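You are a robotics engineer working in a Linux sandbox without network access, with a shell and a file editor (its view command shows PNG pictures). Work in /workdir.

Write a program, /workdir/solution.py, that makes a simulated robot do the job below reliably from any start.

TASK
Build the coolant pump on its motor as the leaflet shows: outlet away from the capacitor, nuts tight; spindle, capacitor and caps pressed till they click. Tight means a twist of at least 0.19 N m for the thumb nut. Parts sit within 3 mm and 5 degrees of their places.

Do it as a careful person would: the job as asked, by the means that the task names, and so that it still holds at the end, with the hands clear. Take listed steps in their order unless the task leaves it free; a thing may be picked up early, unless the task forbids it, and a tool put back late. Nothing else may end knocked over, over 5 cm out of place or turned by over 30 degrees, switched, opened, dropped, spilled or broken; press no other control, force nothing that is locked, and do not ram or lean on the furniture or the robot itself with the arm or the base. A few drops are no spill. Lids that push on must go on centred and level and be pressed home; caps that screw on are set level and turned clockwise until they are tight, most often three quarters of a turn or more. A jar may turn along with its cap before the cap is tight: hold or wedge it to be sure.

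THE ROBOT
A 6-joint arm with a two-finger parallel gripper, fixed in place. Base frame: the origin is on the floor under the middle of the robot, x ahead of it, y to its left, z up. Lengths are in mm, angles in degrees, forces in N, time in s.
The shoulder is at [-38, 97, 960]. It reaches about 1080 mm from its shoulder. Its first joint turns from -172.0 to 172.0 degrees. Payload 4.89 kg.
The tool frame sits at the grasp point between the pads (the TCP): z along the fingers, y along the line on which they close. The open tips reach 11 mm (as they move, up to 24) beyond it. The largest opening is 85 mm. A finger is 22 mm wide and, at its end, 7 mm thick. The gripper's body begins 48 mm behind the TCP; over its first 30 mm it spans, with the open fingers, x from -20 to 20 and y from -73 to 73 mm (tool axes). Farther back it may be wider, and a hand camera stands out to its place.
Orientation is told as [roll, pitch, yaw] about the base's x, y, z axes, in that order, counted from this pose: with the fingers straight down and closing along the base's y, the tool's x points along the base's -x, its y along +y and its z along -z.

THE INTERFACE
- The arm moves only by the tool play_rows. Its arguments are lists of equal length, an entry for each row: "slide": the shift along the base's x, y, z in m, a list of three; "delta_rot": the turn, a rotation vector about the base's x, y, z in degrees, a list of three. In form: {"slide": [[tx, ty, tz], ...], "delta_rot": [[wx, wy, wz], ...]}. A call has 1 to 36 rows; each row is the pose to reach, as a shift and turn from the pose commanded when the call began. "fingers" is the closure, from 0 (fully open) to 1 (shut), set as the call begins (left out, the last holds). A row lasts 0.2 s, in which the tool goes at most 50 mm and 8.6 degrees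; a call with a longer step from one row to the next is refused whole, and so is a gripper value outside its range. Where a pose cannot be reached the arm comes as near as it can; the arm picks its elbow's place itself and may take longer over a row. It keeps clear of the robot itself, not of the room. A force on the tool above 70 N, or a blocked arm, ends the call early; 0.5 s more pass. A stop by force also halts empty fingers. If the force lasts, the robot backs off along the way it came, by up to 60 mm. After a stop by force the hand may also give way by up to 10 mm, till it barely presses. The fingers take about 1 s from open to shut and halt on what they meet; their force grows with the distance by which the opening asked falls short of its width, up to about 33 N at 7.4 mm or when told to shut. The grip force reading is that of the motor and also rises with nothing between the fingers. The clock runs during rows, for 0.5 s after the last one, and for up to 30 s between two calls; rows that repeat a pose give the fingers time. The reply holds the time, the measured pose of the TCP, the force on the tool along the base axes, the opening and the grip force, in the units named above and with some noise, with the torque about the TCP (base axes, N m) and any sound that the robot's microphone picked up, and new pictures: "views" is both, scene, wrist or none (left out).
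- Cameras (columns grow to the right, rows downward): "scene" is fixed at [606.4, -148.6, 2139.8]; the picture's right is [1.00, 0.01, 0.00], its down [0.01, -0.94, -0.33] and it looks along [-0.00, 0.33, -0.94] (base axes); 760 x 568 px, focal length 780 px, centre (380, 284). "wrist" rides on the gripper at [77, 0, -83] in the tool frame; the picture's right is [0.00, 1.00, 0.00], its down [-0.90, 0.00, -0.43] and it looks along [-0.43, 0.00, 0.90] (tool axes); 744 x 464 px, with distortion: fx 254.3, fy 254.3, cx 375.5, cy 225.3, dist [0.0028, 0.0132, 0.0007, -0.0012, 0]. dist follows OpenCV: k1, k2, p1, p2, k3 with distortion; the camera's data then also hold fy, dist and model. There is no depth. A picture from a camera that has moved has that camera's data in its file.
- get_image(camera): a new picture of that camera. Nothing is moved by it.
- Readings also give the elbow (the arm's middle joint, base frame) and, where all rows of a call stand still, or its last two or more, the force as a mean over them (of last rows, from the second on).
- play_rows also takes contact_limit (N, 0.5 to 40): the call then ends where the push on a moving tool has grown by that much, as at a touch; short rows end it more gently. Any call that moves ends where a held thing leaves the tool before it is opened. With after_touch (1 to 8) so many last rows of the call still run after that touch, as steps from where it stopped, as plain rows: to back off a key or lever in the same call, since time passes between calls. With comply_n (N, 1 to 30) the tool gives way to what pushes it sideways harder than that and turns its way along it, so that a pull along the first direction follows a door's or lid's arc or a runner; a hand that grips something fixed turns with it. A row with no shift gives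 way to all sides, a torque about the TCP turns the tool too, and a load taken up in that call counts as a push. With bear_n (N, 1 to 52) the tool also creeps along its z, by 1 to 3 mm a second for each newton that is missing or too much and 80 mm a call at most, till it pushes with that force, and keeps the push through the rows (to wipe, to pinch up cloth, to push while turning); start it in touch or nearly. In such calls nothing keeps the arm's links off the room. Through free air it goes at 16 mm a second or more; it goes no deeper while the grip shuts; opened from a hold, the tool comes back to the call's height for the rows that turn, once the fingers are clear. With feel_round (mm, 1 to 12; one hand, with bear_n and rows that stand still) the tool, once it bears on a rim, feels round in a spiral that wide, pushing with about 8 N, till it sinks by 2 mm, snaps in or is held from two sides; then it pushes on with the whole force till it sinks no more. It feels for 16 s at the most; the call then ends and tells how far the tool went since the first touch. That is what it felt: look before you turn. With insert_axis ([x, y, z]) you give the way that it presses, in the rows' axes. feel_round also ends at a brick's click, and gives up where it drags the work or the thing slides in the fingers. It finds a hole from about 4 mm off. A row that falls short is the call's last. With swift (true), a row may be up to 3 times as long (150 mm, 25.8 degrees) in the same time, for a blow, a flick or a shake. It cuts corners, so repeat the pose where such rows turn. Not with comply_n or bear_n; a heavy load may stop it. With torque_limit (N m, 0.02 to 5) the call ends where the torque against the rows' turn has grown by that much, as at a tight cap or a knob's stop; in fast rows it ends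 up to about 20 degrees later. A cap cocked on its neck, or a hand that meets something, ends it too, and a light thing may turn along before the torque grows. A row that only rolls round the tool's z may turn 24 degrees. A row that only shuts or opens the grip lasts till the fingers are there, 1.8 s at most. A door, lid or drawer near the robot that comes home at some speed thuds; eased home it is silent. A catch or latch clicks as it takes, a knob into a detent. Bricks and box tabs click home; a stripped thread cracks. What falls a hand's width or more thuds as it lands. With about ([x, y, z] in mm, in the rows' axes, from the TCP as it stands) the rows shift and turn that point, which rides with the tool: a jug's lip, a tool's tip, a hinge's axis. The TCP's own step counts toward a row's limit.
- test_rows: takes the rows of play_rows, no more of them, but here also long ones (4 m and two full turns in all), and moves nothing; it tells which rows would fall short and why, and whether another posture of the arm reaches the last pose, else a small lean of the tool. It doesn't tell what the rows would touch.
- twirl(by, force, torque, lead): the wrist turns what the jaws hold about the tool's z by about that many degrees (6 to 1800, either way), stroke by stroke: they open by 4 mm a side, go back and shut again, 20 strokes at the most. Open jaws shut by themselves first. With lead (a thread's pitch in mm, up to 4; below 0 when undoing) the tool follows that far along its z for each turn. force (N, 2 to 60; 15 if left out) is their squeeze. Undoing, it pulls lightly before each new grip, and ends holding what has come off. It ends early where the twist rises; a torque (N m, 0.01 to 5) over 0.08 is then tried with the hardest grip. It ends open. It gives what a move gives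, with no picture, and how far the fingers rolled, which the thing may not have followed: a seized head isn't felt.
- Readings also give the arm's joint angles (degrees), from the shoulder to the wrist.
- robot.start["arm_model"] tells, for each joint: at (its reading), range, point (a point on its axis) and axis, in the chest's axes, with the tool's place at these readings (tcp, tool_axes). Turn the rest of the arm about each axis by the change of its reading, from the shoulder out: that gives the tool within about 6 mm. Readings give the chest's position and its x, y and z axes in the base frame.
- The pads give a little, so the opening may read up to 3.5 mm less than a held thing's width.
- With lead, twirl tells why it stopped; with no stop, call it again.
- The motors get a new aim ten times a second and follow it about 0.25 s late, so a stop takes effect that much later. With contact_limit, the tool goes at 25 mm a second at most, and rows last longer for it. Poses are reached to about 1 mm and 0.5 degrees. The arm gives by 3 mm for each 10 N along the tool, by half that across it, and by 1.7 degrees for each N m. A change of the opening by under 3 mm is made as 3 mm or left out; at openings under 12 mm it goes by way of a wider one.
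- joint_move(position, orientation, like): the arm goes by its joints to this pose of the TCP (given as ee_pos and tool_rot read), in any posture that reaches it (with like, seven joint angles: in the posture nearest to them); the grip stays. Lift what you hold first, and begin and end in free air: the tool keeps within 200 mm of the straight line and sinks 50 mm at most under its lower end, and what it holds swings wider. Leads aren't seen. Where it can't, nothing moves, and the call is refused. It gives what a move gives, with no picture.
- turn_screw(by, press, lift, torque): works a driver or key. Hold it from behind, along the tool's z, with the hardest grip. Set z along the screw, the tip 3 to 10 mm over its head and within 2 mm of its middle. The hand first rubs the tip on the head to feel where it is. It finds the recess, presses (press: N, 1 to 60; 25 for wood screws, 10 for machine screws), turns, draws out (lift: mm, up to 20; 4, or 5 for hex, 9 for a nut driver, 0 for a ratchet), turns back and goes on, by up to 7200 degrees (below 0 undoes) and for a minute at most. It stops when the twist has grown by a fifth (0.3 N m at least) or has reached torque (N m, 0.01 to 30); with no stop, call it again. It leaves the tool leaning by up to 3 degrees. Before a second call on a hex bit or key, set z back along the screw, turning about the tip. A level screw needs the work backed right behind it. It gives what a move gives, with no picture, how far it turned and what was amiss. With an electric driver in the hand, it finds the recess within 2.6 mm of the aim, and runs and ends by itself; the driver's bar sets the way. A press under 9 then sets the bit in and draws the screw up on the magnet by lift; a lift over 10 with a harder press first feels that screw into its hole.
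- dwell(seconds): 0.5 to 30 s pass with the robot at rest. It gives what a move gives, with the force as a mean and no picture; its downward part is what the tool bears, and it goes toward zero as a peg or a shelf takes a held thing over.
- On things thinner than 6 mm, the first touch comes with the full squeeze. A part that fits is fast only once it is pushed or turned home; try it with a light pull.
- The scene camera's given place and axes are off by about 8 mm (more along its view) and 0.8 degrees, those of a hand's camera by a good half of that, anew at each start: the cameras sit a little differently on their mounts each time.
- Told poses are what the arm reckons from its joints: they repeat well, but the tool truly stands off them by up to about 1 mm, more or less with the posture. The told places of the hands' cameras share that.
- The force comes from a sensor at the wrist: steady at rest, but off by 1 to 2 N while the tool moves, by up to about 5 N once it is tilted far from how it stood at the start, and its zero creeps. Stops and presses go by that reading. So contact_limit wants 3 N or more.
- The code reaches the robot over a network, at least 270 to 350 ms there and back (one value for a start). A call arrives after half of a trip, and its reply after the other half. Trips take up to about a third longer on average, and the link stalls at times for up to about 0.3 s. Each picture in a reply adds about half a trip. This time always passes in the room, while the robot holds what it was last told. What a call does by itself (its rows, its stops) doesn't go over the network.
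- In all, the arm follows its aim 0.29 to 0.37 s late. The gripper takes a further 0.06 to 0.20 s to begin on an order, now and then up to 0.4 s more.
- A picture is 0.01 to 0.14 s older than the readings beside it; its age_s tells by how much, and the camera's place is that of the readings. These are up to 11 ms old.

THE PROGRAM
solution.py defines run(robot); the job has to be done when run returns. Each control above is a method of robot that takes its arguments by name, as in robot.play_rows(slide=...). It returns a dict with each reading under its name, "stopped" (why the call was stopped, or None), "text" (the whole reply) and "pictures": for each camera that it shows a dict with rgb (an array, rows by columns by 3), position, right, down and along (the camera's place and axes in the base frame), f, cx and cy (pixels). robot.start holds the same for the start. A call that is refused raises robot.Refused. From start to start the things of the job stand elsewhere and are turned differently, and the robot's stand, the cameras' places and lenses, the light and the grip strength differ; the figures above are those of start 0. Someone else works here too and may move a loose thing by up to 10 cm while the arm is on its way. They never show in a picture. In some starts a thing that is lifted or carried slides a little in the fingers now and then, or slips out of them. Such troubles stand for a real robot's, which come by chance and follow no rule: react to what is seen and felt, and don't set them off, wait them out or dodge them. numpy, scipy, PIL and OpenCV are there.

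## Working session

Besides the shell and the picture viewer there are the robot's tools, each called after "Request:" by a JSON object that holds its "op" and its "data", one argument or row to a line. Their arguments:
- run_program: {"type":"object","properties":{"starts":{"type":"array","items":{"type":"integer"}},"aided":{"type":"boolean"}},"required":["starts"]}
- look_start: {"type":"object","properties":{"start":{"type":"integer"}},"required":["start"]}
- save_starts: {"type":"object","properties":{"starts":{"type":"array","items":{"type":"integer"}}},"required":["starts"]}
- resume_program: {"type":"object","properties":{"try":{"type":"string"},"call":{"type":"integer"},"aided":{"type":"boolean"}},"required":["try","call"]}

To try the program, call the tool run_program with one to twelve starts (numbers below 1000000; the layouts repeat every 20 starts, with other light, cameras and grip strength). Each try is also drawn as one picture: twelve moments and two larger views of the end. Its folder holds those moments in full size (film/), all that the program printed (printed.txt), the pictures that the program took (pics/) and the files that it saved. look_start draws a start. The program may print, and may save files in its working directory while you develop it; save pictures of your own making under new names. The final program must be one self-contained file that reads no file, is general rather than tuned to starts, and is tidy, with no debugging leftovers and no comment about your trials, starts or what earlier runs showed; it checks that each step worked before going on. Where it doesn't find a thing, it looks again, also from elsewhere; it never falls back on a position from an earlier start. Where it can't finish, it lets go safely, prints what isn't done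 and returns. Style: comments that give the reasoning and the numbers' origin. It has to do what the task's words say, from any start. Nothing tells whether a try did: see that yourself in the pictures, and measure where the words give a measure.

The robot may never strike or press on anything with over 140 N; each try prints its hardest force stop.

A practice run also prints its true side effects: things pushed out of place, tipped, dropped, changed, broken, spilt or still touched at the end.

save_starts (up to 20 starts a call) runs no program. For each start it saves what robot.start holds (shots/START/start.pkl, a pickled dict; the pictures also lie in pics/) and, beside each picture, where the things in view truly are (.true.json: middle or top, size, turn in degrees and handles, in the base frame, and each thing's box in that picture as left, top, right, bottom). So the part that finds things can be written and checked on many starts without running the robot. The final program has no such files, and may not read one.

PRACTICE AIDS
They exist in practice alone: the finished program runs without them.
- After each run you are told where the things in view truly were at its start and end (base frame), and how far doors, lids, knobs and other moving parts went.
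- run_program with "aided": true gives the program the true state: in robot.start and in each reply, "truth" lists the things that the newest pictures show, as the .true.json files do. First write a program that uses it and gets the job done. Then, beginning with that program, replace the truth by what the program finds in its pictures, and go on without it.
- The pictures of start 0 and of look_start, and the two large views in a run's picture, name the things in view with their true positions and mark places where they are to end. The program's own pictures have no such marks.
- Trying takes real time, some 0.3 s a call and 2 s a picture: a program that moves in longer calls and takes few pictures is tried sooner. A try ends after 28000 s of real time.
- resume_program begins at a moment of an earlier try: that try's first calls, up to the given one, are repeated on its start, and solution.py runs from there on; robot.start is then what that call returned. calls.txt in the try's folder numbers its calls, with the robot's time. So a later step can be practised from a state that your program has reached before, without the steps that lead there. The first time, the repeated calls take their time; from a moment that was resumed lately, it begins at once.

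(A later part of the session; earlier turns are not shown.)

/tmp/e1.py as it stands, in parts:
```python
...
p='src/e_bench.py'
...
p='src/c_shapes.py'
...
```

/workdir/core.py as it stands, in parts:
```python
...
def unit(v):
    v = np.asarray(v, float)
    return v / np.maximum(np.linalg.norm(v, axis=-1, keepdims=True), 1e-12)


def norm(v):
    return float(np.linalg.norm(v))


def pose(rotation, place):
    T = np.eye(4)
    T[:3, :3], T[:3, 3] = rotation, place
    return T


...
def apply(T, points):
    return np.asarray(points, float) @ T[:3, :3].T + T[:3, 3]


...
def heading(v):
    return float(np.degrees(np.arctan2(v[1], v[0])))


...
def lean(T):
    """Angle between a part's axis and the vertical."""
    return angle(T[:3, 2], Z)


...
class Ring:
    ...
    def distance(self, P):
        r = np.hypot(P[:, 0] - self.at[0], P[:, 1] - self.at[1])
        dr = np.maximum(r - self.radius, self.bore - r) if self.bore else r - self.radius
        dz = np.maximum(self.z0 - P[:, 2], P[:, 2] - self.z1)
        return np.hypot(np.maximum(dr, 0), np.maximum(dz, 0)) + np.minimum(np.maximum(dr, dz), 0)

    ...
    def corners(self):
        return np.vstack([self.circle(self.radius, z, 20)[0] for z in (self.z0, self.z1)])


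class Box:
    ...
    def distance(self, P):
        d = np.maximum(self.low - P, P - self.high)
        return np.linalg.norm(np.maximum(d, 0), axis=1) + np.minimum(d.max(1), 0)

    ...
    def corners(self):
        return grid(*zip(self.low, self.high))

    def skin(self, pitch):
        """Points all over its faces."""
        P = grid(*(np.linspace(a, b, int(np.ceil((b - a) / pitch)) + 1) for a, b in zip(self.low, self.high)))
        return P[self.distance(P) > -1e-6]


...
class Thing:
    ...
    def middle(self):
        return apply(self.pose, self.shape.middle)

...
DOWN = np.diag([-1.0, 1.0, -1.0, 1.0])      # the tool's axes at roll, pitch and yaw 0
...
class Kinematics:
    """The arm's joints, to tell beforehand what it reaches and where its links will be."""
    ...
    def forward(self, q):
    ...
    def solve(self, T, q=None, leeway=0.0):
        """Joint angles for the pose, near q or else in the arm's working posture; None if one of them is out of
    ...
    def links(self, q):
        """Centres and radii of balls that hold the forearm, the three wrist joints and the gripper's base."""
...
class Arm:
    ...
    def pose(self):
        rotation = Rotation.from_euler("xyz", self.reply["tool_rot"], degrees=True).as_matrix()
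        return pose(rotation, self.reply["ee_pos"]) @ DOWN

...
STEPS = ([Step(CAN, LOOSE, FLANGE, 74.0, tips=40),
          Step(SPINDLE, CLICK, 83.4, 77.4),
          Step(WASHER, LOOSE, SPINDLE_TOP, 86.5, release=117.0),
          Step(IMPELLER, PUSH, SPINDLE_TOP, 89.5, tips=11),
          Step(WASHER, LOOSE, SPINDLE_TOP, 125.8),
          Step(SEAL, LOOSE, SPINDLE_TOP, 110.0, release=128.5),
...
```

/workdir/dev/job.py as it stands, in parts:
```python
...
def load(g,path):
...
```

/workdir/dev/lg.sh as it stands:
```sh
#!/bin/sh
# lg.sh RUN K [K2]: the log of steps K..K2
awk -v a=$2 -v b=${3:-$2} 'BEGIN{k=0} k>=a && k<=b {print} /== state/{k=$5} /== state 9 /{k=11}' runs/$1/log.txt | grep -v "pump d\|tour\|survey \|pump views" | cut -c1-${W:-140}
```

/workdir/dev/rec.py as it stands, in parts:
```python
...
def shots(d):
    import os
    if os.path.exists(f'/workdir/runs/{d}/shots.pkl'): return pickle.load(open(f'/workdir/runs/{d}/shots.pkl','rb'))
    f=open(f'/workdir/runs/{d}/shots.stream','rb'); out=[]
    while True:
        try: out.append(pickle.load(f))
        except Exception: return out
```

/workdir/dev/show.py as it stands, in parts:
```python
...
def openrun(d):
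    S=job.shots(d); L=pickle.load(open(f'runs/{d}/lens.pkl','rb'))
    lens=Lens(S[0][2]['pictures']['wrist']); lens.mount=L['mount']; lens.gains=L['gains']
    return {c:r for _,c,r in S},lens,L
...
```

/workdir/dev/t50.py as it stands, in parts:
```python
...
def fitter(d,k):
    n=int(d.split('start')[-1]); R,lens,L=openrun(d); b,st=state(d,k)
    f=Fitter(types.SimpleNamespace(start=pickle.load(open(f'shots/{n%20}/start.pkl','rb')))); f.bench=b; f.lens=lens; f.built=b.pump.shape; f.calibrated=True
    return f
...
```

```bash
cd /workdir; cat src/e_bench.py
```

```text
# ---------------------------------------------------------------------------
# What stands where on the bench
# ---------------------------------------------------------------------------

SURVEY_HEIGHT = BENCH + 310     # of the TCP; the leaflet, the tallest thing, is 265 mm high
# Directions about 20 degrees apart in which a loose part's axis may point; refine does the rest.
AXES = [np.sin(np.radians(tilt)) * level(azimuth) + np.cos(np.radians(tilt)) * Z
        for tilt, count in ((0, 1), (180, 1), (90, 24), (28, 9), (53, 14), (73, 16), (107, 16), (127, 14), (152, 9))
        for azimuth in np.arange(count) * 360 / count]


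def resting(shape, T, place):
    """The pose with T's orientation whose middle is over that place and whose lowest point is at its height."""
    T = pose(T[:3, :3], 0)
    return moved(T, place - np.r_[apply(T, shape.middle)[:2], apply(T, shape.hull)[:, 2].min()])


def turned(shape, T, change):
    """The pose after a turn about the part's middle, given in its own frame."""
    return T @ shift(*shape.middle) @ change @ shift(*-shape.middle)


def nearest_views(views, place, others, count):
    """The views that see that place from nearest by."""
    probe = place + grid((-8, 8), (-8, 8), (0,))
    good = [view for view in views if view.shows(probe).all() and angle(view.eye - place, Z) < 65
            and not any(other.hides(probe, view.eye).all() for other in others)]
    return sorted(good, key=lambda view: norm(view.eye - place))[:count]


def own_colour(shape, T, views, others):
    """The share of the shape in the pictures that has its colour. The casing's outlet, which alone tells how it is
    turned, has to have that colour by itself too."""
    shares = []
    for solids in [shape.solids] + [OUTLET] * (shape is CASING):
        points, seen = shape.core[0], []
        points = apply(T, points[distance_to(solids, np.eye(4), points) < -0.3])
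        points = points[::1 + len(points) // 300]
        for view in views:
            hidden = [other.hides(points, view.eye) for other in others]
            u, v = view.project(points[~np.any(hidden + [~view.shows(points)], 0)]).round().astype(int).T
            seen.extend(view.colours[v, u])
        shares += [float(np.mean(np.isin(seen, shape.colours)))] if len(seen) > 5 else [] if shares else [0.0]
    return min(shares)


def suspects(colour, area, thickness):
    """The parts that a patch of that colour, area and half width can be. The casing covers 6500 square mm,
    the can 2600, the impeller and the capacitor 1400 each, a cap 600, a nut 500 and the spindle 350."""
    if thickness > 55 or (area > 4500 and colour != DARK):
        return []
    if colour == RED:
        return [WASHER, SEAL]
    if colour == YELLOW:
        return [NUT, CAP] * bool(thickness < 21) + [CAN] * bool(area > 800)
    if area > 3000 and colour == DARK:
        return [CASING]
    return [IMPELLER, CAPACITOR] * bool(area > 300) + [SPINDLE] * bool(thickness < 7)


class Bench:
    def __init__(self):
        self.outline = None         # of the mat
        self.pump = self.kit = self.leaflet = None
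        self.boards, self.parts = [], []
        self.wanted = []            # the shapes of the parts that are not yet on the pump

    @property
    def large(self):
        return [thing for thing in (self.pump, self.leaflet) if thing] + self.boards

    def others(self, *but):
        return [thing for thing in self.large + self.parts if thing not in but]

    def inside(self, xy):
        """How far the point lies inside the edge of the mat; as long as that is not seen, it may be anywhere."""
        return 0.0 if self.outline is None else cv2.pointPolygonTest(self.outline, (float(xy[0]), float(xy[1])), True)

    def heights(self, place, reach):
        """The heights at which the lowest point of a part may be that is within reach of that place: from the mat
        up to the top of whatever it may lie on or lean against there."""
        tops = [0.0]
        for thing in self.boards + [self.pump]:
            x, y, _ = apply(inverse(thing.pose), place)
            tops += [top for solid in thing.shape.solids for top in [solid.corners()[:, 2].max()]
                     if solid.distance(np.array([[x, y, top]]))[0] < reach]
        heights = BENCH + np.arange(0, max(tops) + 3, BOARD / 3)
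        return heights[np.argsort(np.abs(heights - place[2]))[:1]] if place[2] - reach > heights[-1] else \
            heights[(heights > place[2] - reach) & (heights < place[2] + reach / 2)]

    def support(self, shape, T, others):
        """The gap between a part and what it may rest on (below 0 if it is inside something), and whether anything
        props it up more than 6 mm over its lowest point. Other parts may be 3 mm off where they were seen."""
        P, depth = apply(T, shape.core[0]), shape.core[1]
        gaps = P[:, 2] - BENCH + depth
        for other in others:
            if (other.sure or other in self.large) and other.distance([apply(T, shape.middle)])[0] < shape.radius + 3:
                found = distance_to(other.shape.solids, other.pose, P) + depth
                gaps = np.minimum(gaps, found if other in self.large else np.minimum(found + 3, found.clip(0)))
        return gaps.min(), bool(np.any((gaps < 2.5) & (P[:, 2] + depth > P[:, 2].min() + 6)))

    # -- the large things --

    def find_mat(self, views):
        plan = Plan((0, 0), 1500, 8)
        weights = [plan.weight(view, view.free(), BENCH) for view in views]
        mat = sum(w * plan.lay(view, view.colours == MAT, BENCH) for view, w in zip(views, weights))
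        labels, _ = ndimage.label(grown(grown(mat > 0.5 * sum(weights) + 1e-3, -1), 2))
        sizes = np.bincount(labels.ravel(), minlength=2)[1:]
        if sizes.max() * plan.cell ** 2 > 100 ** 2:
            cells = np.isin(labels, 1 + np.nonzero(sizes > 0.15 * sizes.max())[0])
            self.outline = cv2.convexHull(plan.xy[grown(cells, -1)].astype(np.float32))

    def whole(self):
        """Centre and half width of a square that holds the mat."""
        low, high = self.outline.min(0)[0], self.outline.max(0)[0]
        return (low + high) / 2, float((high - low).max() / 2)

    def find_large(self, shape, views, centre, half, others, yaws=range(0, 360, 4), reach=6):
        """The best fit of a large thing in that square, as (share, pose)."""
        found = sweep(shape, views, [view.free(others) for view in views], centre, half, yaws, self.outline)
        tried, fits = [], []
        for _, T in found:
            if len(tried) < 5 and all(angle(T[:3, 0], A[:3, 0]) > 30 or norm(T[:3, 3] - A[:3, 3]) > 40 for A in tried):
                tried.append(T)
                near = sorted(views, key=lambda view: norm(view.eye - T[:3, 3]))[:5]
                T = refine(shape, T, near, (6, 6, 0, 0, 0, 3), (reach, 0.7 * reach, 3, 2, 1.5), others=others)
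                fits.append((*match(shape, T, near, others), T))
        # The share alone would favour a pose at which most of the thing is hidden.
        share, _, T = max(fits, key=lambda fit: (max(fit[1], 0), fit[0]))
        return share, T

    def find_pump(self, views, calibrate):
        """Look for it all over the mat. With calibrate, a first fit of the camera's mount is made on it."""
        known = self.pump or Thing(MOTOR, shift(z=BENCH))
        _, T = self.find_large(known.shape, views, *self.whole(), [])
        T[2, 3] = known.pose[2, 3]
        near = sorted(views, key=lambda view: norm(view.eye - T[:3, 3]))[:5]
        for _ in range(2 * calibrate):
            T = refine(known.shape, T, near, (8, 8, 0, 0, 0, 3), (8, 6, 4, 3, 2, 1.5, 1.5), calibrate=True)
        if match(known.shape, T, near)[0] < 0.25:
            raise Trouble("the motor is not seen")
        self.pump = Thing(known.shape, T, 1.0)

    def follow_pump(self, views, least=0.33):
        """Refine where the pump stands. Someone may have moved it by 100 mm, so it is sought that far."""
        pump, others = self.pump, self.others(self.pump)
        T = refine(pump.shape, pump.pose, views, (4, 4, 0, 0, 0, 2), (5, 4, 3, 2, 1.5, 1.5), others=others)
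        share, _ = match(pump.shape, T, views, others)
        if share < least:
            share, T = self.find_large(pump.shape, views, T[:3, 3], 130, [], heading(T[:3, 0]) + span(60, 3))
            T[2, 3] = pump.pose[2, 3]
        if share < least:
            raise Trouble("the pump is not where it was")
        pump.pose, pump.share = T, share

    def find_boards(self, views):
        self.boards, self.kit, self.leaflet = [], None, None
        for shape in (KIT_BOARD, BARE_BOARD):
            share, T = self.find_large(shape, views, *self.whole(), self.large)
            if share > 0.3:
                self.boards.append(Thing(shape, T, 1.0))
                self.kit = self.boards[-1] if shape is KIT_BOARD else self.kit

    def find_leaflet(self, views, base):
        """Its foot is the one long straight border of the mat that is left, away from the bench's own edges."""
        centre, half = self.whole()
        plan = Plan(centre, half, 16)
        inner = plan.xy[grown(plan.within(self.outline), -3)]
        inner = np.c_[inner, np.full(len(inner), BENCH)]
        masks = []
        for view in views:
            ahead = inner[apply(inverse(view.camera), inner)[:, 2] > 50]
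            masks.append(filled(view.lens.frame.shape, view.project(ahead)) & view.free(self.large))
        facing = heading(centre - base[:2]) - 90
        _, T = sweep(LEAFLET, views, masks, centre, half, facing + span(60, 1.5), self.outline)[0]
        self.leaflet = Thing(LEAFLET, refine(LEAFLET, T, views, (0, 4, 0, 0, 0, 1), frame=T[:3, :3]), 4.0)

    # -- the loose parts --

    def fit(self, shape, T, views, others):
        """Refine a part's pose; gives it as a thing that knows how well it fits. Wrong colours count against
        it, and so does floating over, or sinking into, its support by more than 2 mm."""
        T = refine(shape, T, views, (4, 4, 4, 10, 10, 10), others=others)
        if RED in shape.colours and lean(T) > 90:        # the washers and the seal are the same both ways up
            T = turned(shape, T, turn(180 * X))
        # A small part's lean hardly shows. With no prop it lies as it does on a plane: on one of its ends, or the
        # spindle on its collar and its top. That pose is taken unless it fits clearly worse.
        gap, propped = self.support(shape, T, others)
        rest = min([0, 180] + [93] * (shape is SPINDLE), key=lambda rest: abs(rest - lean(T)))
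        if abs(rest - lean(T)) < 20:
            flat = turned(shape, T, turn(unit(np.cross(Z, T[:3, 2])) @ T[:3, :3] * (rest - lean(T))))
            flat = refine(shape, flat, views, (2, 2, 2, 0, 0, 2), (2, 1.5, 1.5), others=others)
            flat_gap, _ = self.support(shape, flat, others)
            if rest % 180 and abs(flat_gap) < 2.5:      # a lying rod's height hardly shows either
                flat = refine(shape, moved(flat, -flat_gap * Z), views, (2, 2, 0, 0, 0, 2), (2, 1.5), others=others)
            loss = match(shape, T, views, others)[0] - match(shape, flat, views, others)[0]
            if loss < (0.04 if propped else 0.12):
                T, gap = flat, flat_gap
        thing = Thing(shape, T, 1.0 if views[0].eye[2] < SURVEY_HEIGHT else 3.0)
        thing.share, thing.evidence = match(shape, T, views, others)
        due = 0.6 if shape is CAPACITOR else 0.85       # its bright sides mirror the mat
        wrong = due - own_colour(shape, T, views, others)
        thing.evidence -= shape.radius * len(views) * (6 * max(wrong, 0) + max(abs(gap) - 1 - thing.doubt, 0))
        return thing

    def identify(self, shapes, place, views, others, half=14, toppled=False):
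        """Which of the shapes lies at that place, and how? None if none of them fits. The casing is broad and
        heavy, and is taken to stand on its foot unless toppled is given."""
        views = nearest_views(views, place, others, 3)
        if not views or not shapes:
            return None
        others = [other for other in others if any(other.may_hide(place, 90, view.eye) for view in views)]
        step, found = norm(views[0].eye - place) / 170, []          # about a pixel and a half
        for shape in shapes:
            axes = AXES if shape.is_round or toppled else [Z]
            spins = [0] if shape.is_round else range(0, 360, 20 if toppled else 8)
            turns = [along(axis, 0) @ turn(spin * Z) for axis in axes for spin in spins]
            wide = span(max(half, shape.height / 2 * shape.is_round), 1.5 * step)
            heights, coarse = self.heights(place, shape.radius + half), []
            for slab in np.array_split(heights, np.ceil(len(heights) / 4)):
                poses = [resting(shape, T, np.r_[place[:2], slab.mean()]) for T in turns]
                coarse += search(shape, poses, grid(wide, wide, slab - slab.mean()), views[:2])
            coarse.sort(key=lambda entry: -entry[0])
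            poses = list(itertools.islice((T for _, T in coarse if abs(self.support(shape, T, others)[0]) < 7), 8))
            # Edges draw a pose in from about 3 degrees off, so the turns are made finer twice.
            for degrees, reach in ((7, 2), (2.5, 1)):
                changes = grid(*[(-degrees, 0, degrees)] * 2, (0,) if shape.is_round else (-degrees, 0, degrees))
                shifts = grid(*[span(reach * step, step)] * 2, span(reach * step, reach * step))
                best = [search(shape, [turned(shape, T, turn(w)) for w in changes], shifts, views, others)[0]
                        for T in poses]
                poses = [T for _, T in sorted(best, key=lambda entry: -entry[0])[:4]]
            fits = [self.fit(shape, T, views, others) for T in poses]
            # The best fit is refined further, together with the poses that look most like it.
            alike = [0 * X, 180 * X] if shape.is_round else [quarter * Z for quarter in (0, 90, 180, 270)]
            for _ in range(2 if fits else 0):
                T = max(fits, key=lambda thing: thing.evidence).pose
                fits += [self.fit(shape, turned(shape, T, turn(w)), views, others) for w in alike]
            found += [thing for thing in fits if thing.evidence > 0]
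        return max(found, key=lambda thing: thing.evidence, default=None)

    def stock(self):
        """The small parts that are still wanted, in their places on the parts board."""
        return [Thing(shape, self.kit.pose @ shift(*place), 2.0, stock=True)
                for shape, place in STOCK if self.kit and shape in self.wanted]

    def find_all(self, views, missing=None):
        """Find the loose parts anew. The small ones hardly show from afar, so all but a missing kind are taken to be
        in their places on the parts board until a close look says otherwise."""
        self.parts = [part for part in self.stock() if part.shape is not missing]
        self.find_parts(views, *self.whole())

    def confirm_stock(self, part, views):
        """Is the part in its place? It stands upright at a known height there, so only x and y are sought."""
        shape, others = part.shape, self.others(part)
        _, T = search(shape, [part.pose], grid(span(6, 0.7), span(6, 0.7), (0,)), views, others)[0]
        part.pose, part.doubt = refine(shape, T, views, (1, 1, 0, 0, 0, 0), (2, 1.5, 1.5), others=others), 1.0
        part.share, part.evidence = match(shape, part.pose, views, others)
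        return part.share > 0.25 and own_colour(shape, part.pose, views, ()) > 0.4

    def unexplained(self, views, plan):
        """For each cell, whether most views show something on it that is not known, and the votes for its colour."""
        votes, total = np.zeros((5, plan.count, plan.count)), 1e-3
        raised = np.zeros((plan.count, plan.count), bool)
        cells = np.c_[plan.xy.reshape(-1, 2), np.full(plan.count ** 2, BENCH + 5)]
        for board in self.boards:
            raised |= (distance_to(board.shape.solids[:1], board.pose, cells) < 0).reshape(raised.shape)
        for view in views:
            free = view.free([thing for thing in self.others() if thing not in self.boards])
            colours = view.colours.copy()
            for board in self.boards:
                free &= ~grown(view.outline(board.shape.solids[1:], board.pose), 3)
                # On a grey board, a grey part shows only by its edges.
                slab = board.shape.solids[0]
                face = view.outline([Box(slab.low + BOARD * Z, slab.high)], board.pose)
                edgy = grown(grown((view.edge_maps.max(0) > 130) & grown(face, -5), 4), -5)
                colours[grown(view.outline([slab], board.pose), 3) & (colours == GREY) & ~edgy] = MAT
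            for z, cells in ((BENCH + 2, ~raised), (BENCH + BOARD + 2, raised)):
                weight = plan.weight(view, free, z) * cells
                total = total + weight
                votes += [weight * plan.lay(view, colours == k, z) for k in range(5)]
        return votes[1:].sum(0) > 0.7 * total, votes

    def find_parts(self, views, centre, half):
        """Add whatever else lies in that square. What fits no part is kept as something to stay clear of."""
        plan = Plan(centre, half, 2.0)
        marked, votes = self.unexplained(views, plan)
        marked &= grown(plan.within(self.outline), -4)

        def explain(thing, margin):
            xy = plan.xy[marked]
            heights = np.arange(5, 60, 10) if thing in self.parts else (5,)
            distances = [thing.distance(np.c_[xy, np.full(len(xy), BENCH + z)]) for z in heights]
            marked[marked] = np.min(distances, 0) > margin

        for thing in self.others(*self.boards):
            explain(thing, 4)
        for _ in range(40):
            labels, _ = ndimage.label(marked, np.ones((3, 3)))
            sizes = np.bincount(labels.ravel(), minlength=2)[1:] * plan.cell ** 2
            if sizes.max() < 70:
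                break
            blob = labels == 1 + sizes.argmax()
            depth = ndimage.distance_transform_edt(blob) * plan.cell
            colour = 1 + int(votes[1:, blob & (depth >= 0.5 * depth.max())].sum(1).argmax())
            around = np.linalg.norm(plan.xy - plan.xy[np.unravel_index(depth.argmax(), depth.shape)], axis=2)
            patch = blob & (around < max(3 * depth.max(), 20 if colour == YELLOW else 62))
            shapes = [shape for shape in suspects(colour, patch.sum() * plan.cell ** 2, depth.max())
                      if self.wanted.count(shape) > sum(part.shape is shape for part in self.parts if part.stock)]
            middle = plan.xy[patch & (around < 30) if CASING in shapes else patch].mean(0)
            thing = self.identify(shapes, np.r_[middle, BENCH + 15], views, self.others())
            if thing:
                self.parts.append(thing)
                explain(thing, 3 + thing.shape.height / 5)      # the taller a thing, the more its patch is smeared
                marked &= around > 5
            else:
                if depth.max() > 7:
                    (x, y), radius = cv2.minEnclosingCircle(plan.xy[patch].astype(np.float32))
                    shape = Shape("something", [Ring(radius, 0, min(2 * radius, 65))], [colour])
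                    self.parts.append(Thing(shape, shift(x, y, BENCH)))
                marked &= ~patch

    def comb(self, shape, views, centre, half, count):
        """Colour misses a grey part on a grey board, one that mirrors the mat, and whatever lies on the pump. So
        this tries one shape at the places in that square where the pictures show the most edges of its colour that
        the large things do not account for. Gives the fits, the best first."""
        plan, tall = Plan(centre, half, 5.0), [self.pump, self.leaflet]
        sure = [part for part in self.parts if part.sure]
        mat = plan.xy[grown(plan.within(self.outline), -2)]
        high = apply(self.pump.pose, grid(span(130, 5), span(90, 5), np.arange(70, 200, 10)))
        places = np.vstack([np.c_[mat, np.full(len(mat), BENCH + z)] for z in (8, 28, 50)] + [high])
        gap = self.pump.distance(places)
        places = places[(gap > -3) & ((places[:, 2] < BENCH + 60) | (gap < shape.radius))]
        busy, total = np.zeros((2, len(places)))
        for view in views:
            edges = (view.edge_maps.max(0) > 130) & view.free([self.leaflet] + sure)
            edges &= grown(np.isin(view.colours, shape.colours), 1)
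            for thing in self.boards + [self.pump]:
                for outline in (view.outline([solid], thing.pose) for solid in thing.shape.solids):
                    edges &= ~grown(outline, 2) | grown(outline, -3)
            steep = unit(view.eye - places)[:, 2]
            seen = np.nonzero((steep > 0.5) & view.shows(places))[0]
            seen = seen[~np.any([thing.hides(places[seen], view.eye) for thing in tall], 0)]
            u, v = view.project(places[seen]).astype(int).T
            blurred = cv2.GaussianBlur(edges * 1.0, (0, 0), 1800 / (view.eye[2] - BENCH))
            busy[seen] += steep[seen] ** 3 * np.sqrt(blurred[v, u].clip(0))
            total[seen] += steep[seen] ** 3
        busy, fits = busy / (total + 0.3), []
        for _ in range(count):
            place = places[busy.argmax()]
            if busy.max() > 0.1:
                fits += filter(None, [self.identify([shape], place, views, self.large + sure, 18)])
            busy[np.linalg.norm((places - place) / (28, 28, 45), axis=1) < 1] = 0
        leads = []
        for thing in sorted(fits, key=lambda thing: -thing.evidence):
            near = [part for part in self.parts + leads if norm(part.middle - thing.middle) < shape.radius]
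            if all(part.shape is not shape for part in near):
                leads.append(thing)
        return leads
```

```bash
cd /workdir; cat runs/036_start125/replies.txt | grep -A1 "blocked" | cut -c1-330; cat > dev/t73.py <<'EOF'
from dev.t51 import *
d='036_start125'
f=fitter(d,13); b=f.bench; step=STEPS[13]
R,lens,L=openrun(d)
print([(p.shape.name,p.middle.round(),round(lean(p.pose))) for p in b.parts]); print(b.pump.pose[:3,3],[x.pose[:3,3] for x in b.boards],f.base,'leaflet',b.leaflet.pose[:3,3],heading(b.leaflet.pose[:3,0]))
for k in sorted(R):
    if 456<=k<=470 or 486<=k<=492: print(k,R[k]['ee_pos'],R[k]['tool_rot'],R[k]['joint angles'],R[k]['elbow'])
for t in R[465]['truth'] if 465 in R else []: print(t['name'],t['centre'],t['size'],t.get('turn'))
EOF
python3 -m dev.t73; grep -i "leaflet\|side effect\|touch" runs/036_start125/*.txt | head
```

```text
[467] play_rows ee_pos: [456.6, 494.6, 787.2] | gripper_width: 32.7 | stops so far: 1 | stopped in row 10: the arm was blocked (forearm on something outside); the commanded pose is now the measured one
[491] play_rows ee_pos: [458.2, 495.7, 785.7] | gripper_width: 32.7 | stops so far: 2 | stopped in row 11: the arm was blocked (forearm on something outside); the commanded pose is now the measured one
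[602] play_rows ee_pos: [462.3, 506.8, 798.0] | gripper_width: 32.7 | stops so far: 3 | stopped in row 11: the arm was blocked (forearm on something outside); the commanded pose is now the measured one
[772] play_rows ee_pos: [375.3, 268.1, 993.4] | gripper_width: 34.6 | heard: thud | stops so far: 3
[('seal', array([310., 551., 761.]), 0), ('something', array([401., 947., 772.]), 0), ('something', array([1107.,  308.,  772.]), 0), ('something', array([542., 932., 765.]), 0), ('capacitor', array([483., 524., 751.]), 90), ('thumb nut', array([777., 128., 757.]), 0), ('thumb nut', array([654., -53., 747.]), 0)]
[445.69 319.7  739.81] [array([292.45, 477.81, 740.  ]), array([678.62, 159.22, 740.  ])] [60.    0.11  0.  ] leaflet [659.86 523.84 740.  ] -39.80262392280223
457 [548.2, 517.4, 829.7] [0.1, -0.2, 51.0] [35.8, 39.6, 0.0, 83.8, 123.6, 89.8, -15.3] [276.0, 163.9, 1288.1]
458 [462.8, 586.5, 829.8] [0.1, -0.2, 51.0] [44.6, 39.6, 0.0, 83.8, 123.6, 89.9, -6.4] [248.0, 195.0, 1287.0]
459 [483.3, 524.9, 829.5] [0.1, -0.2, 51.0] [39.6, 35.4, 0.0, 91.4, 127.0, 89.9, -11.4] [244.9, 163.0, 1306.1]
463 [456.4, 510.1, 815.4] [15.4, 37.5, -117.0] [40.7, 36.9, 0.0, 121.3, 198.3, 91.3, 162.4] [248.9, 170.9, 1300.0]
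486 [482.7, 524.0, 829.6] [-0.2, 0.1, 51.2] [39.7, 35.4, 0.0, 91.4, 126.7, 90.2, -11.6] [245.0, 163.0, 1306.1]
489 [456.1, 509.6, 815.1] [-15.0, -37.8, 62.9] [40.5, 36.9, 0.0, 121.5, 198.6, 90.8, -17.5] [250.1, 170.9, 1299.9]
```

```bash
cd /workdir; cat >> dev/t73.py <<'EOF'
K=f.arm.kinematics
print('pump heading',heading(b.pump.pose[:3,0]),b.pump.shape.height)
for k,pos in ((463,(456.6,494.6,787.2)),(489,(458.2,495.7,785.7))):
    r=R[k]; T0=pose(Rotation.from_euler('xyz',r['tool_rot'],degrees=True).as_matrix(),r['ee_pos'])@DOWN
    q0=np.array(r['joint angles'])[K.real]; print('fk err',K.forward(q0)[0][:3,3]-T0[:3,3])
    T=T0.copy(); T[:3,3]=pos; q=K.solve(T,q0,30); _,P,A=K.forward(q); print(q); print(P.round()); print(A.round(2))
    c,rad=K.links(q)
    for i in range(len(c)):
        if i>=8: print(i,c[i].round(),rad[i],[round(float(t.distance([c[i]])[0]-rad[i])) for t in b.large])
    break
print([ (t['name'],t['centre'],t['size']) for t in R[463]['truth']])
EOF
python3 -m dev.t73 | tail -45; ls runs/036_start125 runs/036_start125/film | head -40
```

```text
458 [462.8, 586.5, 829.8] [0.1, -0.2, 51.0] [44.6, 39.6, 0.0, 83.8, 123.6, 89.9, -6.4] [248.0, 195.0, 1287.0]
459 [483.3, 524.9, 829.5] [0.1, -0.2, 51.0] [39.6, 35.4, 0.0, 91.4, 127.0, 89.9, -11.4] [244.9, 163.0, 1306.1]
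463 [456.4, 510.1, 815.4] [15.4, 37.5, -117.0] [40.7, 36.9, 0.0, 121.3, 198.3, 91.3, 162.4] [248.9, 170.9, 1300.0]
486 [482.7, 524.0, 829.6] [-0.2, 0.1, 51.2] [39.7, 35.4, 0.0, 91.4, 126.7, 90.2, -11.6] [245.0, 163.0, 1306.1]
489 [456.1, 509.6, 815.1] [-15.0, -37.8, 62.9] [40.5, 36.9, 0.0, 121.5, 198.6, 90.8, -17.5] [250.1, 170.9, 1299.9]
pump heading 45.75961778176887 180.7
fk err [-0.42  0.3  -0.08]
[ 39.19  40.44 122.97 203.52  90.36 161.33]
[[  60.    0.  960.]
 [ -27.  107.  960.]
 [ 269.  180. 1284.]
 [ 356.  251.  908.]
 [ 276.  349.  908.]
 [ 385.  437.  896.]]
[[ 0.    0.    1.  ]
 [-0.63  0.77  0.  ]
 [-0.63  0.77  0.  ]
 [ 0.63 -0.77 -0.  ]
 [-0.59 -0.48 -0.64]
 [ 0.5   0.4  -0.76]]
8 [335. 397. 972.] 50.0 [74, 311, 151, 324]
9 [324. 389. 961.] 50.0 [67, 317, 144, 319]
10 [314. 380. 949.] 50.0 [62, 323, 140, 314]
11 [303. 371. 938.] 50.0 [60, 330, 129, 309]
12 [293. 363. 926.] 50.0 [60, 337, 117, 304]
13 [282. 354. 915.] 50.0 [63, 345, 106, 300]
14 [271. 345. 903.] 50.0 [68, 354, 96, 298]
15 [261. 337. 892.] 50.0 [76, 363, 88, 295]
16 [276. 349. 908.] 50.0 [66, 351, 100, 299]
17 [289. 332. 908.] 50.0 [49, 354, 105, 280]
18 [303. 315. 908.] 50.0 [35, 358, 110, 261]
19 [317. 298. 908.] 50.0 [25, 362, 116, 243]
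20 [331. 281. 908.] 50.0 [19, 366, 124, 226]
21 [344. 265. 908.] 50.0 [19, 370, 134, 209]
22 [358. 248. 908.] 50.0 [24, 374, 146, 193]
23 [372. 231. 908.] 50.0 [21, 378, 160, 177]
24 [356. 251. 908.] 52.0 [21, 371, 142, 193]
25 [346. 242. 951.] 52.0 [52, 399, 178, 226]
26 [336. 234. 994.] 52.0 [87, 428, 217, 261]
27 [ 326.  226. 1037.] 52.0 [127, 460, 257, 299]
28 [ 316.  218. 1080.] 52.0 [166, 491, 298, 338]
29 [ 306.  210. 1123.] 52.0 [207, 522, 340, 379]
30 [ 296.  202. 1165.] 52.0 [249, 553, 383, 420]
31 [ 287.  194. 1208.] 52.0 [291, 585, 425, 461]
[('pump motor', [433.0, 307.0, 816.0], [185.0, 150.0, 153.0]), ('magnet can', [445.0, 320.0, 834.0], [58.0, 58.0, 40.0]), ('thrust washer', [446.0, 319.0, 829.0], [18.0, 18.0, 3.0]), ('magnet impeller', [445.0, 320.0, 848.0], [42.0, 42.0, 36.0]), ('thrust washer', [445.0, 319.0, 868.0], [18.0, 18.0, 3.0]), ('casing seal', [230.0, 449.0, 757.0], [58.0, 58.0, 4.0]), ('pump casing', [457.0, 332.0, 881.0], [125.0, 90.0, 74.0]), ('ceramic spindle', [445.0, 320.0, 846.0], [11.0, 11.0, 57.0]), ('thumb nut', [654.0, -53.0, 747.0], [25.0, 25.0, 15.0]), ('thumb nut', [446.0, 269.0, 891.0], [25.0, 25.0, 15.0]), ('thumb nut', [777.0, 128.0, 757.0], [25.0, 25.0, 15.0]), ('thumb nut', [444.0, 370.0, 891.0], [25.0, 25.0, 15.0]), ('port cap', [494.0, 370.0, 913.0], [28.0, 28.0, 16.0]), ('port cap', [445.0, 320.0, 913.0], [28.0, 28.0, 16.0]), ('motor capacitor', [482.0, 523.0, 752.0], [25.0, 25.0, 58.0]), ('parts board', [292.0, 477.0, 761.0], [200.0, 220.0, 42.0])]
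runs/036_start125:
calls.txt
film
film.png
lens.pkl
log.txt
pics
printed.txt
replies.txt
shots.stream
solution.py
state_1.pkl
state_12.pkl
state_13.pkl
state_14.pkl
state_2.pkl
state_3.pkl
state_4.pkl
state_5.pkl
state_6.pkl
state_7.pkl
state_8.pkl
state_9.pkl

runs/036_start125/film:
00_0s.png
01_78s.png
02_186s.png
03_407s.png
04_808s.png
05_1180s.png
06_1657s.png
07_2119s.png
08_2902s.png
09_3960s.png
10_4424s.png
11_5100s.png
```

View /workdir/runs/036_start125/film/08_2902s.png

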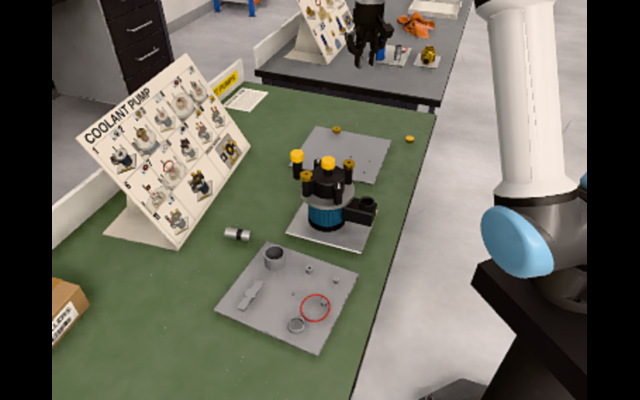

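```bash
cd /workdir; python3 - <<'EOF'
import pickle
s=pickle.load(open('shots/5/start.pkl','rb')); print(s['arm_model']); print(s.keys())
EOF
```

```text
{'at': [-1.37, 1.64, 0.0, 97.97, 99.6, 90.08, -1.47], 'range': [[-170.0, 170.0], [-95.0, 112.0], [0.0, 0.0], [2.0, 164.0], [-66.0, 273.0], [-170.0, 170.0], [-175.0, 175.0]], 'point': [[60.0, 0.0, 0.0], [63.3, 138.0, 0.0], [63.3, 138.0, 0.0], [72.4, 6.7, 424.8], [458.7, -2.5, 359.3], [461.8, 124.4, 359.3], [561.7, 121.9, 259.3]], 'axis': [[0.0, 0.0, 1.0], [0.0239, 0.9997, 0.0], [0.0, 0.0, 0.0], [0.0239, 0.9997, 0.0], [-0.0239, -0.9997, 0.0], [-0.9997, 0.0239, 0.0003], [-0.0003, -0.0013, -1.0]], 'slides': [False, False, False, False, False, False, False], 'tcp': [561.7, 121.7, 117.3], 'tool_axes': [[-1.0, -0.0018, 0.0003], [-0.0018, 1.0, -0.0013], [-0.0003, -0.0013, -1.0]]}
dict_keys(['stopped', 'text', 't', 'ee_pos', 'tool_rot', 'wrist_force', 'moment', 'gripper_width', 'finger_force', 'joint angles', 'elbow', 'chest position', 'chest axes', 'pictures', 'arm_model'])
```

```bash
cd /workdir; cat > dev/t73.py <<'EOF'
from dev.t51 import *
d='036_start125'
f=fitter(d,13); b=f.bench; step=STEPS[13]
R,lens,L=openrun(d)
K=f.arm.kinematics
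for k,pos in ((463,(456.6,494.6,787.2)),(489,(458.2,495.7,785.7)),(max(k for k in R if k<602),(462.3, 506.8, 798.0))):
    r=R[k]; T0=pose(Rotation.from_euler('xyz',r['tool_rot'],degrees=True).as_matrix(),r['ee_pos'])@DOWN
    q0=np.array(r['joint angles'])[K.real]
    T=T0.copy(); T[:3,3]=pos; q=K.solve(T,q0,30); _,P,A=K.forward(q); print(k,r['ee_pos'],r['tool_rot'],q,P[3].round())
    z=unit(P[3]-P[2]); y=A[3]; x=np.cross(y,z)
    for s in b.pump.shape.solids:
        pts=apply(b.pump.pose,s.corners() if not hasattr(s,'skin') else s.skin(4)); dd=np.linalg.norm(pts-P[3],axis=1); i=dd.argmin()
        if dd[i]<100: print('   ',type(s).__name__,s.corners().mean(0).round(),round(dd[i]),((pts[i]-P[3])@np.c_[x,y,z]).round())
EOF
python3 -m dev.t73; grep -l "blocked" runs/*/replies.txt runs/*/printed.txt 2>/dev/null
```

```text
463 [456.4, 510.1, 815.4] [15.4, 37.5, -117.0] [ 39.19  40.44 122.97 203.52  90.36 161.33] [356. 251. 908.]
    Ring [-0. -0. 99.] 83 [33.  1. 77.]
    Box [-75.   0.  58.] 92 [-24.  -2.  89.]
    Ring [-90.   0.  85.] 75 [-13.   8.  73.]
    Ring [-35. -35. 128.] 91 [72. 41. 37.]
    Ring [-35.  35. 128.] 78 [ 64. -27.  35.]
    Ring [ -0.  -0. 124.] 81 [66.  2. 46.]
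    Ring [-35. -35. 124.] 86 [64. 39. 44.]
    Ring [-35.  35. 124.] 74 [ 56. -25.  41.]
    Ring [-35. -35. 154.] 81 [65. 38. 29.]
    Ring [-35. -35. 147.] 88 [67. 40. 40.]
    Ring [  0.  -0. 172.] 99 [94.  3. 31.]
    Ring [  0.  -0. 180.] 100 [98.  3. 18.]
489 [456.1, 509.6, 815.1] [-15.0, -37.8, 62.9] [ 38.96  40.82 122.76 203.83  89.8  -18.69] [358. 250. 906.]
    Ring [-0. -0. 99.] 81 [33. -1. 74.]
    Box [-75.   0.  58.] 90 [-24.   0.  86.]
    Ring [-90.   0.  85.] 72 [-14.   6.  71.]
    Ring [-35. -35. 128.] 89 [72. 39. 35.]
    Ring [-35.  35. 128.] 77 [ 64. -29.  32.]
    Ring [ -0.  -0. 124.] 79 [66. -0. 44.]
    Ring [-35. -35. 124.] 84 [64. 37. 41.]
    Ring [-35.  35. 124.] 73 [ 55. -27.  39.]
    Ring [-35. -35. 154.] 79 [65. 36. 26.]
    Ring [-35. -35. 147.] 86 [67. 38. 37.]
    Ring [  0.  -0. 172.] 98 [94.  1. 29.]
    Ring [  0.  -0. 180.] 99 [98.  1. 16.]
600 [455.4, 509.0, 815.7] [15.0, 38.1, -117.2] [ 39.68  39.67 121.17 201.36  90.24 162.01] [363. 261. 917.]
    Ring [-0. -0. 99.] 84 [15.  4. 83.]
    Ring [-90.   0.  85.] 83 [-25.   3.  79.]
    Ring [-35. -35. 128.] 84 [56. 45. 45.]
    Ring [-35.  35. 128.] 68 [ 48. -23.  42.]
    Ring [  0.  -0. 107.] 99 [46.  6. 87.]
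    Ring [ -0.  -0. 112.] 99 [51.  6. 85.]
    Ring [  0.   0. 118.] 99 [56.  6. 82.]
    Ring [ -0.  -0. 124.] 73 [49.  6. 54.]
    Ring [ -0.  -0. 160.] 91 [86.  7. 29.]
    Ring [-35. -35. 124.] 81 [48. 40. 51.]
    Ring [-35.  35. 124.] 66 [ 39. -22.  48.]
    Ring [-35. -35. 154.] 73 [51. 38. 37.]
    Ring [-35. -35. 147.] 82 [52. 42. 47.]
    Ring [  0.  -0. 172.] 87 [83.  7. 27.]
    Ring [  0.  -0. 180.] 87 [83.  7. 27.]
runs/036_start125/replies.txt
runs/036_start125/printed.txt
```

```bash
cd /workdir; cat > dev/t74.py <<'EOF'
from dev.show import *
import glob,os
out=[]
for d in sorted(glob.glob('runs/03[0-6]_start*/shots.stream')):
    d=d.split('/')[1]; n=int(d.split('start')[-1]); K=Kinematics(pickle.load(open(f'shots/{n%20}/start.pkl','rb')))
    for tag,k,r in job.shots(d):
        q=np.array(r['joint angles'])[K.real]; T,P,A=K.forward(q)
        down=45*('pick' in tag)
        tr=[t for t in r.get('truth') or [] if t['name']=='pump casing']
        dist=norm(P[3]-down*Z-tr[0]['centre']) if tr else 999
        out.append((P[3][2]-740-down,P[4][2]-740-down,dist,d,k,tag[-20:]))
for i in range(3):
    print(i); [print('  ',np.round(o[:3]),o[3:]) for o in sorted(out,key=lambda o:o[i])[:6]]
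EOF
timeout 550 python3 -m dev.t74
```

```text
0
   [109. 109. 687.] ('036_start128', 106, '3/pick')
   [109. 109. 687.] ('036_start128', 102, '3/pick')
   [113. 113. 999.] ('036_start127', 1091, '12/pick')
   [114. 114. 999.] ('036_start127', 1087, '12/pick')
   [124. 124. 999.] ('036_start133', 540, '13/pick')
   [125. 125. 999.] ('036_start133', 536, '13/pick')
1
   [109. 109. 687.] ('036_start128', 106, '3/pick')
   [109. 109. 687.] ('036_start128', 102, '3/pick')
   [113. 113. 999.] ('036_start127', 1091, '12/pick')
   [114. 114. 999.] ('036_start127', 1087, '12/pick')
   [124. 124. 999.] ('036_start133', 540, '13/pick')
   [125. 125. 999.] ('036_start133', 536, '13/pick')
2
   [244. 244. 110.] ('036_start125', 729, '13/pick')
   [245. 245. 111.] ('036_start125', 733, '13/pick')
   [253. 253. 114.] ('036_start125', 712, '13/pick')
   [253. 253. 114.] ('036_start125', 716, '13/pick')
   [151. 151. 118.] ('036_start125', 463, '13/pick')
   [241. 241. 118.] ('036_start132', 398, '8/pick')
```

```bash
cd /workdir; for s in 128 133 120 132 129; do echo "-- $s"; sh dev/lg.sh 036_start$s 13 | grep "push\|lower\|locate\|TROUBLE\|DROP\|picked" | tail -14; grep -i "force" runs/036_start$s/replies.txt | cut -c1-300; done; grep -il "hardest" runs/036_start128/* | head
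```

```text
-- 128
[544 2817] DROP rise [585.4 627.5 771. ] from goal [ 74.5 228.5 -62.8]
[547 2822] TROUBLE Trouble('the part slipped out of the fingers')
[571 2948] picked tilt -34.21 slant 55.00 width 24.90
[577 2981] lower False 86.88 [-1.4  1.7  5.5] off [-0.1  0.4] False
[578 2984] lower True 84.73 [-1.5  1.5 -0.4] off [0.4 0.1] False
[583 3001] locate [ 0.  -0.1  3.4] 0.39 0.64 0.80
[587 3014] push 0.47 85.10 0.00 False
[588 3016] push 8.19 84.90 0.00 False
[589 3018] push 16.89 84.89 0.00 False
[590 3019] push 24.62 84.19 0.00 False
[591 3021] TROUBLE Trouble('the arm did not get there: stopped in row 3: the force on the tool passed its limit at 70 N (the readings are fr
[605 3081] locate [ 0.4  0.3 -0.7] 0.47 0.71 0.89
[591] play_rows ee_pos: [511.5, 400.2, 901.7] | gripper_width: 0.0 | heard: snap | stops so far: 1, the hardest at 70 N | stopped in row 3: the force on the tool passed its limit at 70 N (the readings are from after the stop); the commanded pose is now the measured one
-- 133
[503 2479] picked tilt 40.93 slant -50.00 width 24.40
[503 2479] DROP near [417.9 440.8 891.2] from goal [-30.4  45.6  57.5]
[506 2490] TROUBLE Trouble('the part slipped out of the fingers')
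[521 2559] locate [1.9 0.8 3.3] 1.37 0.45 0.94
[540 2638] picked tilt 48.78 slant -40.00 width 24.80
[546 2671] lower False 86.48 [ 0.5 -2.7  7.5] off [-0.6 -0.3] False
[547 2673] lower True 84.48 [ 1.8 -2.2  1.9] off [-0.6 -0.4] False
[551 2684] locate [-0.1 -0.1  3.5] 0.58 0.73 0.83
[555 2699] push 0.31 84.48 0.00 False
[556 2701] push 9.04 84.48 0.00 False
[557 2703] push 18.39 84.37 0.00 False
[558 2704] TROUBLE Trouble('the arm did not get there: stopped in row 4: the force on the tool passed its limit at 70 N (the readings are fr
[574 2772] locate [-2.7  0.2 -1.7] 1.77 0.60 0.98
[558] play_rows ee_pos: [447.0, 396.3, 901.4] | gripper_width: 0.0 | heard: snap | stops so far: 1, the hardest at 70 N | stopped in row 4: the force on the tool passed its limit at 70 N (the readings are from after the stop); the commanded pose is now the measured one
-- 120
[592 2919] DROP rise [358.3 491.2 806. ] from goal [-171.2   45.2  -27.6]
[595 2928] TROUBLE Trouble('the part slipped out of the fingers')
[609 2992] locate [ 2.1 -0.7 -1. ] 0.00 0.39 1.00
[627 3067] picked tilt 45.17 slant -45.00 width 24.80
[644 3158] picked tilt 55.00 slant -125.00 width 24.40
[663 3239] picked tilt 43.70 slant -45.00 width 24.80
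[671 3281] lower False 89.12 [1.6 1.1 5.7] off [-0.5  0.1] False
[672 3283] lower True 84.35 [-0.9  0.  17.3] off [-0.3  0.1] False
[676 3294] locate [-0.3 -0.2  4.3] 0.67 0.71 0.97
[680 3308] push 1.83 84.70 0.00 False
[681 3310] push 9.36 84.70 0.00 False
[682 3312] push 17.99 84.60 0.00 False
[683 3314] push 19.63 80.50 0.00 True
[688 3324] locate [ 0.1 -0.4 -0.3] 0.92 0.66 0.98
-- 132
[590 2872] picked tilt 45.18 slant -45.00 width 24.50
[590 2872] DROP rise [363.2 428.8 850.6] from goal [-68.7  78.9  16.7]
[591 2876] TROUBLE Trouble('the part slipped out of the fingers')
[606 2949] locate [-0.4 -1.8 -0. ] 1.04 0.47 1.00
[626 3022] TROUBLE Trouble('the part slipped out of the fingers')
[653 3146] picked tilt -33.69 slant 55.00 width 24.50
[658 3180] lower False 86.99 [-1.2  1.9  8.8] off [-0.2 -0.3] False
[659 3182] lower True 84.74 [1.5 2.8 1.1] off [ 0.1 -0.3] False
[663 3194] locate [-0.5 -0.   3.2] 0.26 0.71 0.89
[667 3206] push 0.64 84.58 0.00 False
[668 3208] push 9.45 84.48 0.00 False
[669 3209] push 19.18 84.38 0.00 False
[670 3211] push 19.82 80.18 0.00 True
[675 3221] locate [-0.3  0.7 -0.5] 0.61 0.62 0.89
[561] play_rows ee_pos: [538.8, 231.1, 932.0] | gripper_width: 27.6 | heard: snap | stopped in row 7: the force on the tool changed by as much as was asked; the commanded pose now lies on the row's line, as far along as the tool got
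-- 129
[549 2763] picked tilt 33.82 slant -55.00 width 24.50
[549 2763] DROP near [446.3 588.1 938. ] from goal [-33.   64.5 104. ]
[552 2775] TROUBLE Trouble('the part slipped out of the fingers')
[565 2841] locate [-1.9 -0.1 -1.3] 1.52 0.50 1.00
[584 2925] picked tilt -9.45 slant -100.00 width 24.80
[602 3013] picked tilt -29.66 slant 60.00 width 24.80
[620 3110] picked tilt 55.00 slant -125.00 width 24.80
[639 3194] picked tilt 48.84 slant -40.00 width 24.50
[645 3224] lower False 86.89 [ 0.6 -3.5  4.9] off [-1.1 -0.5] False
[646 3226] lower False 81.10 [-1.5 -3.6 13.7] off [-1.  -0.2] True
[650 3238] locate [-0.2  0.1  0.3] 1.25 0.82 0.76
runs/036_start128/replies.txt
runs/036_start128/shots.streamgrep: runs/036_start128/film: Is a directory
grep: runs/036_start128/pics: Is a directory
```

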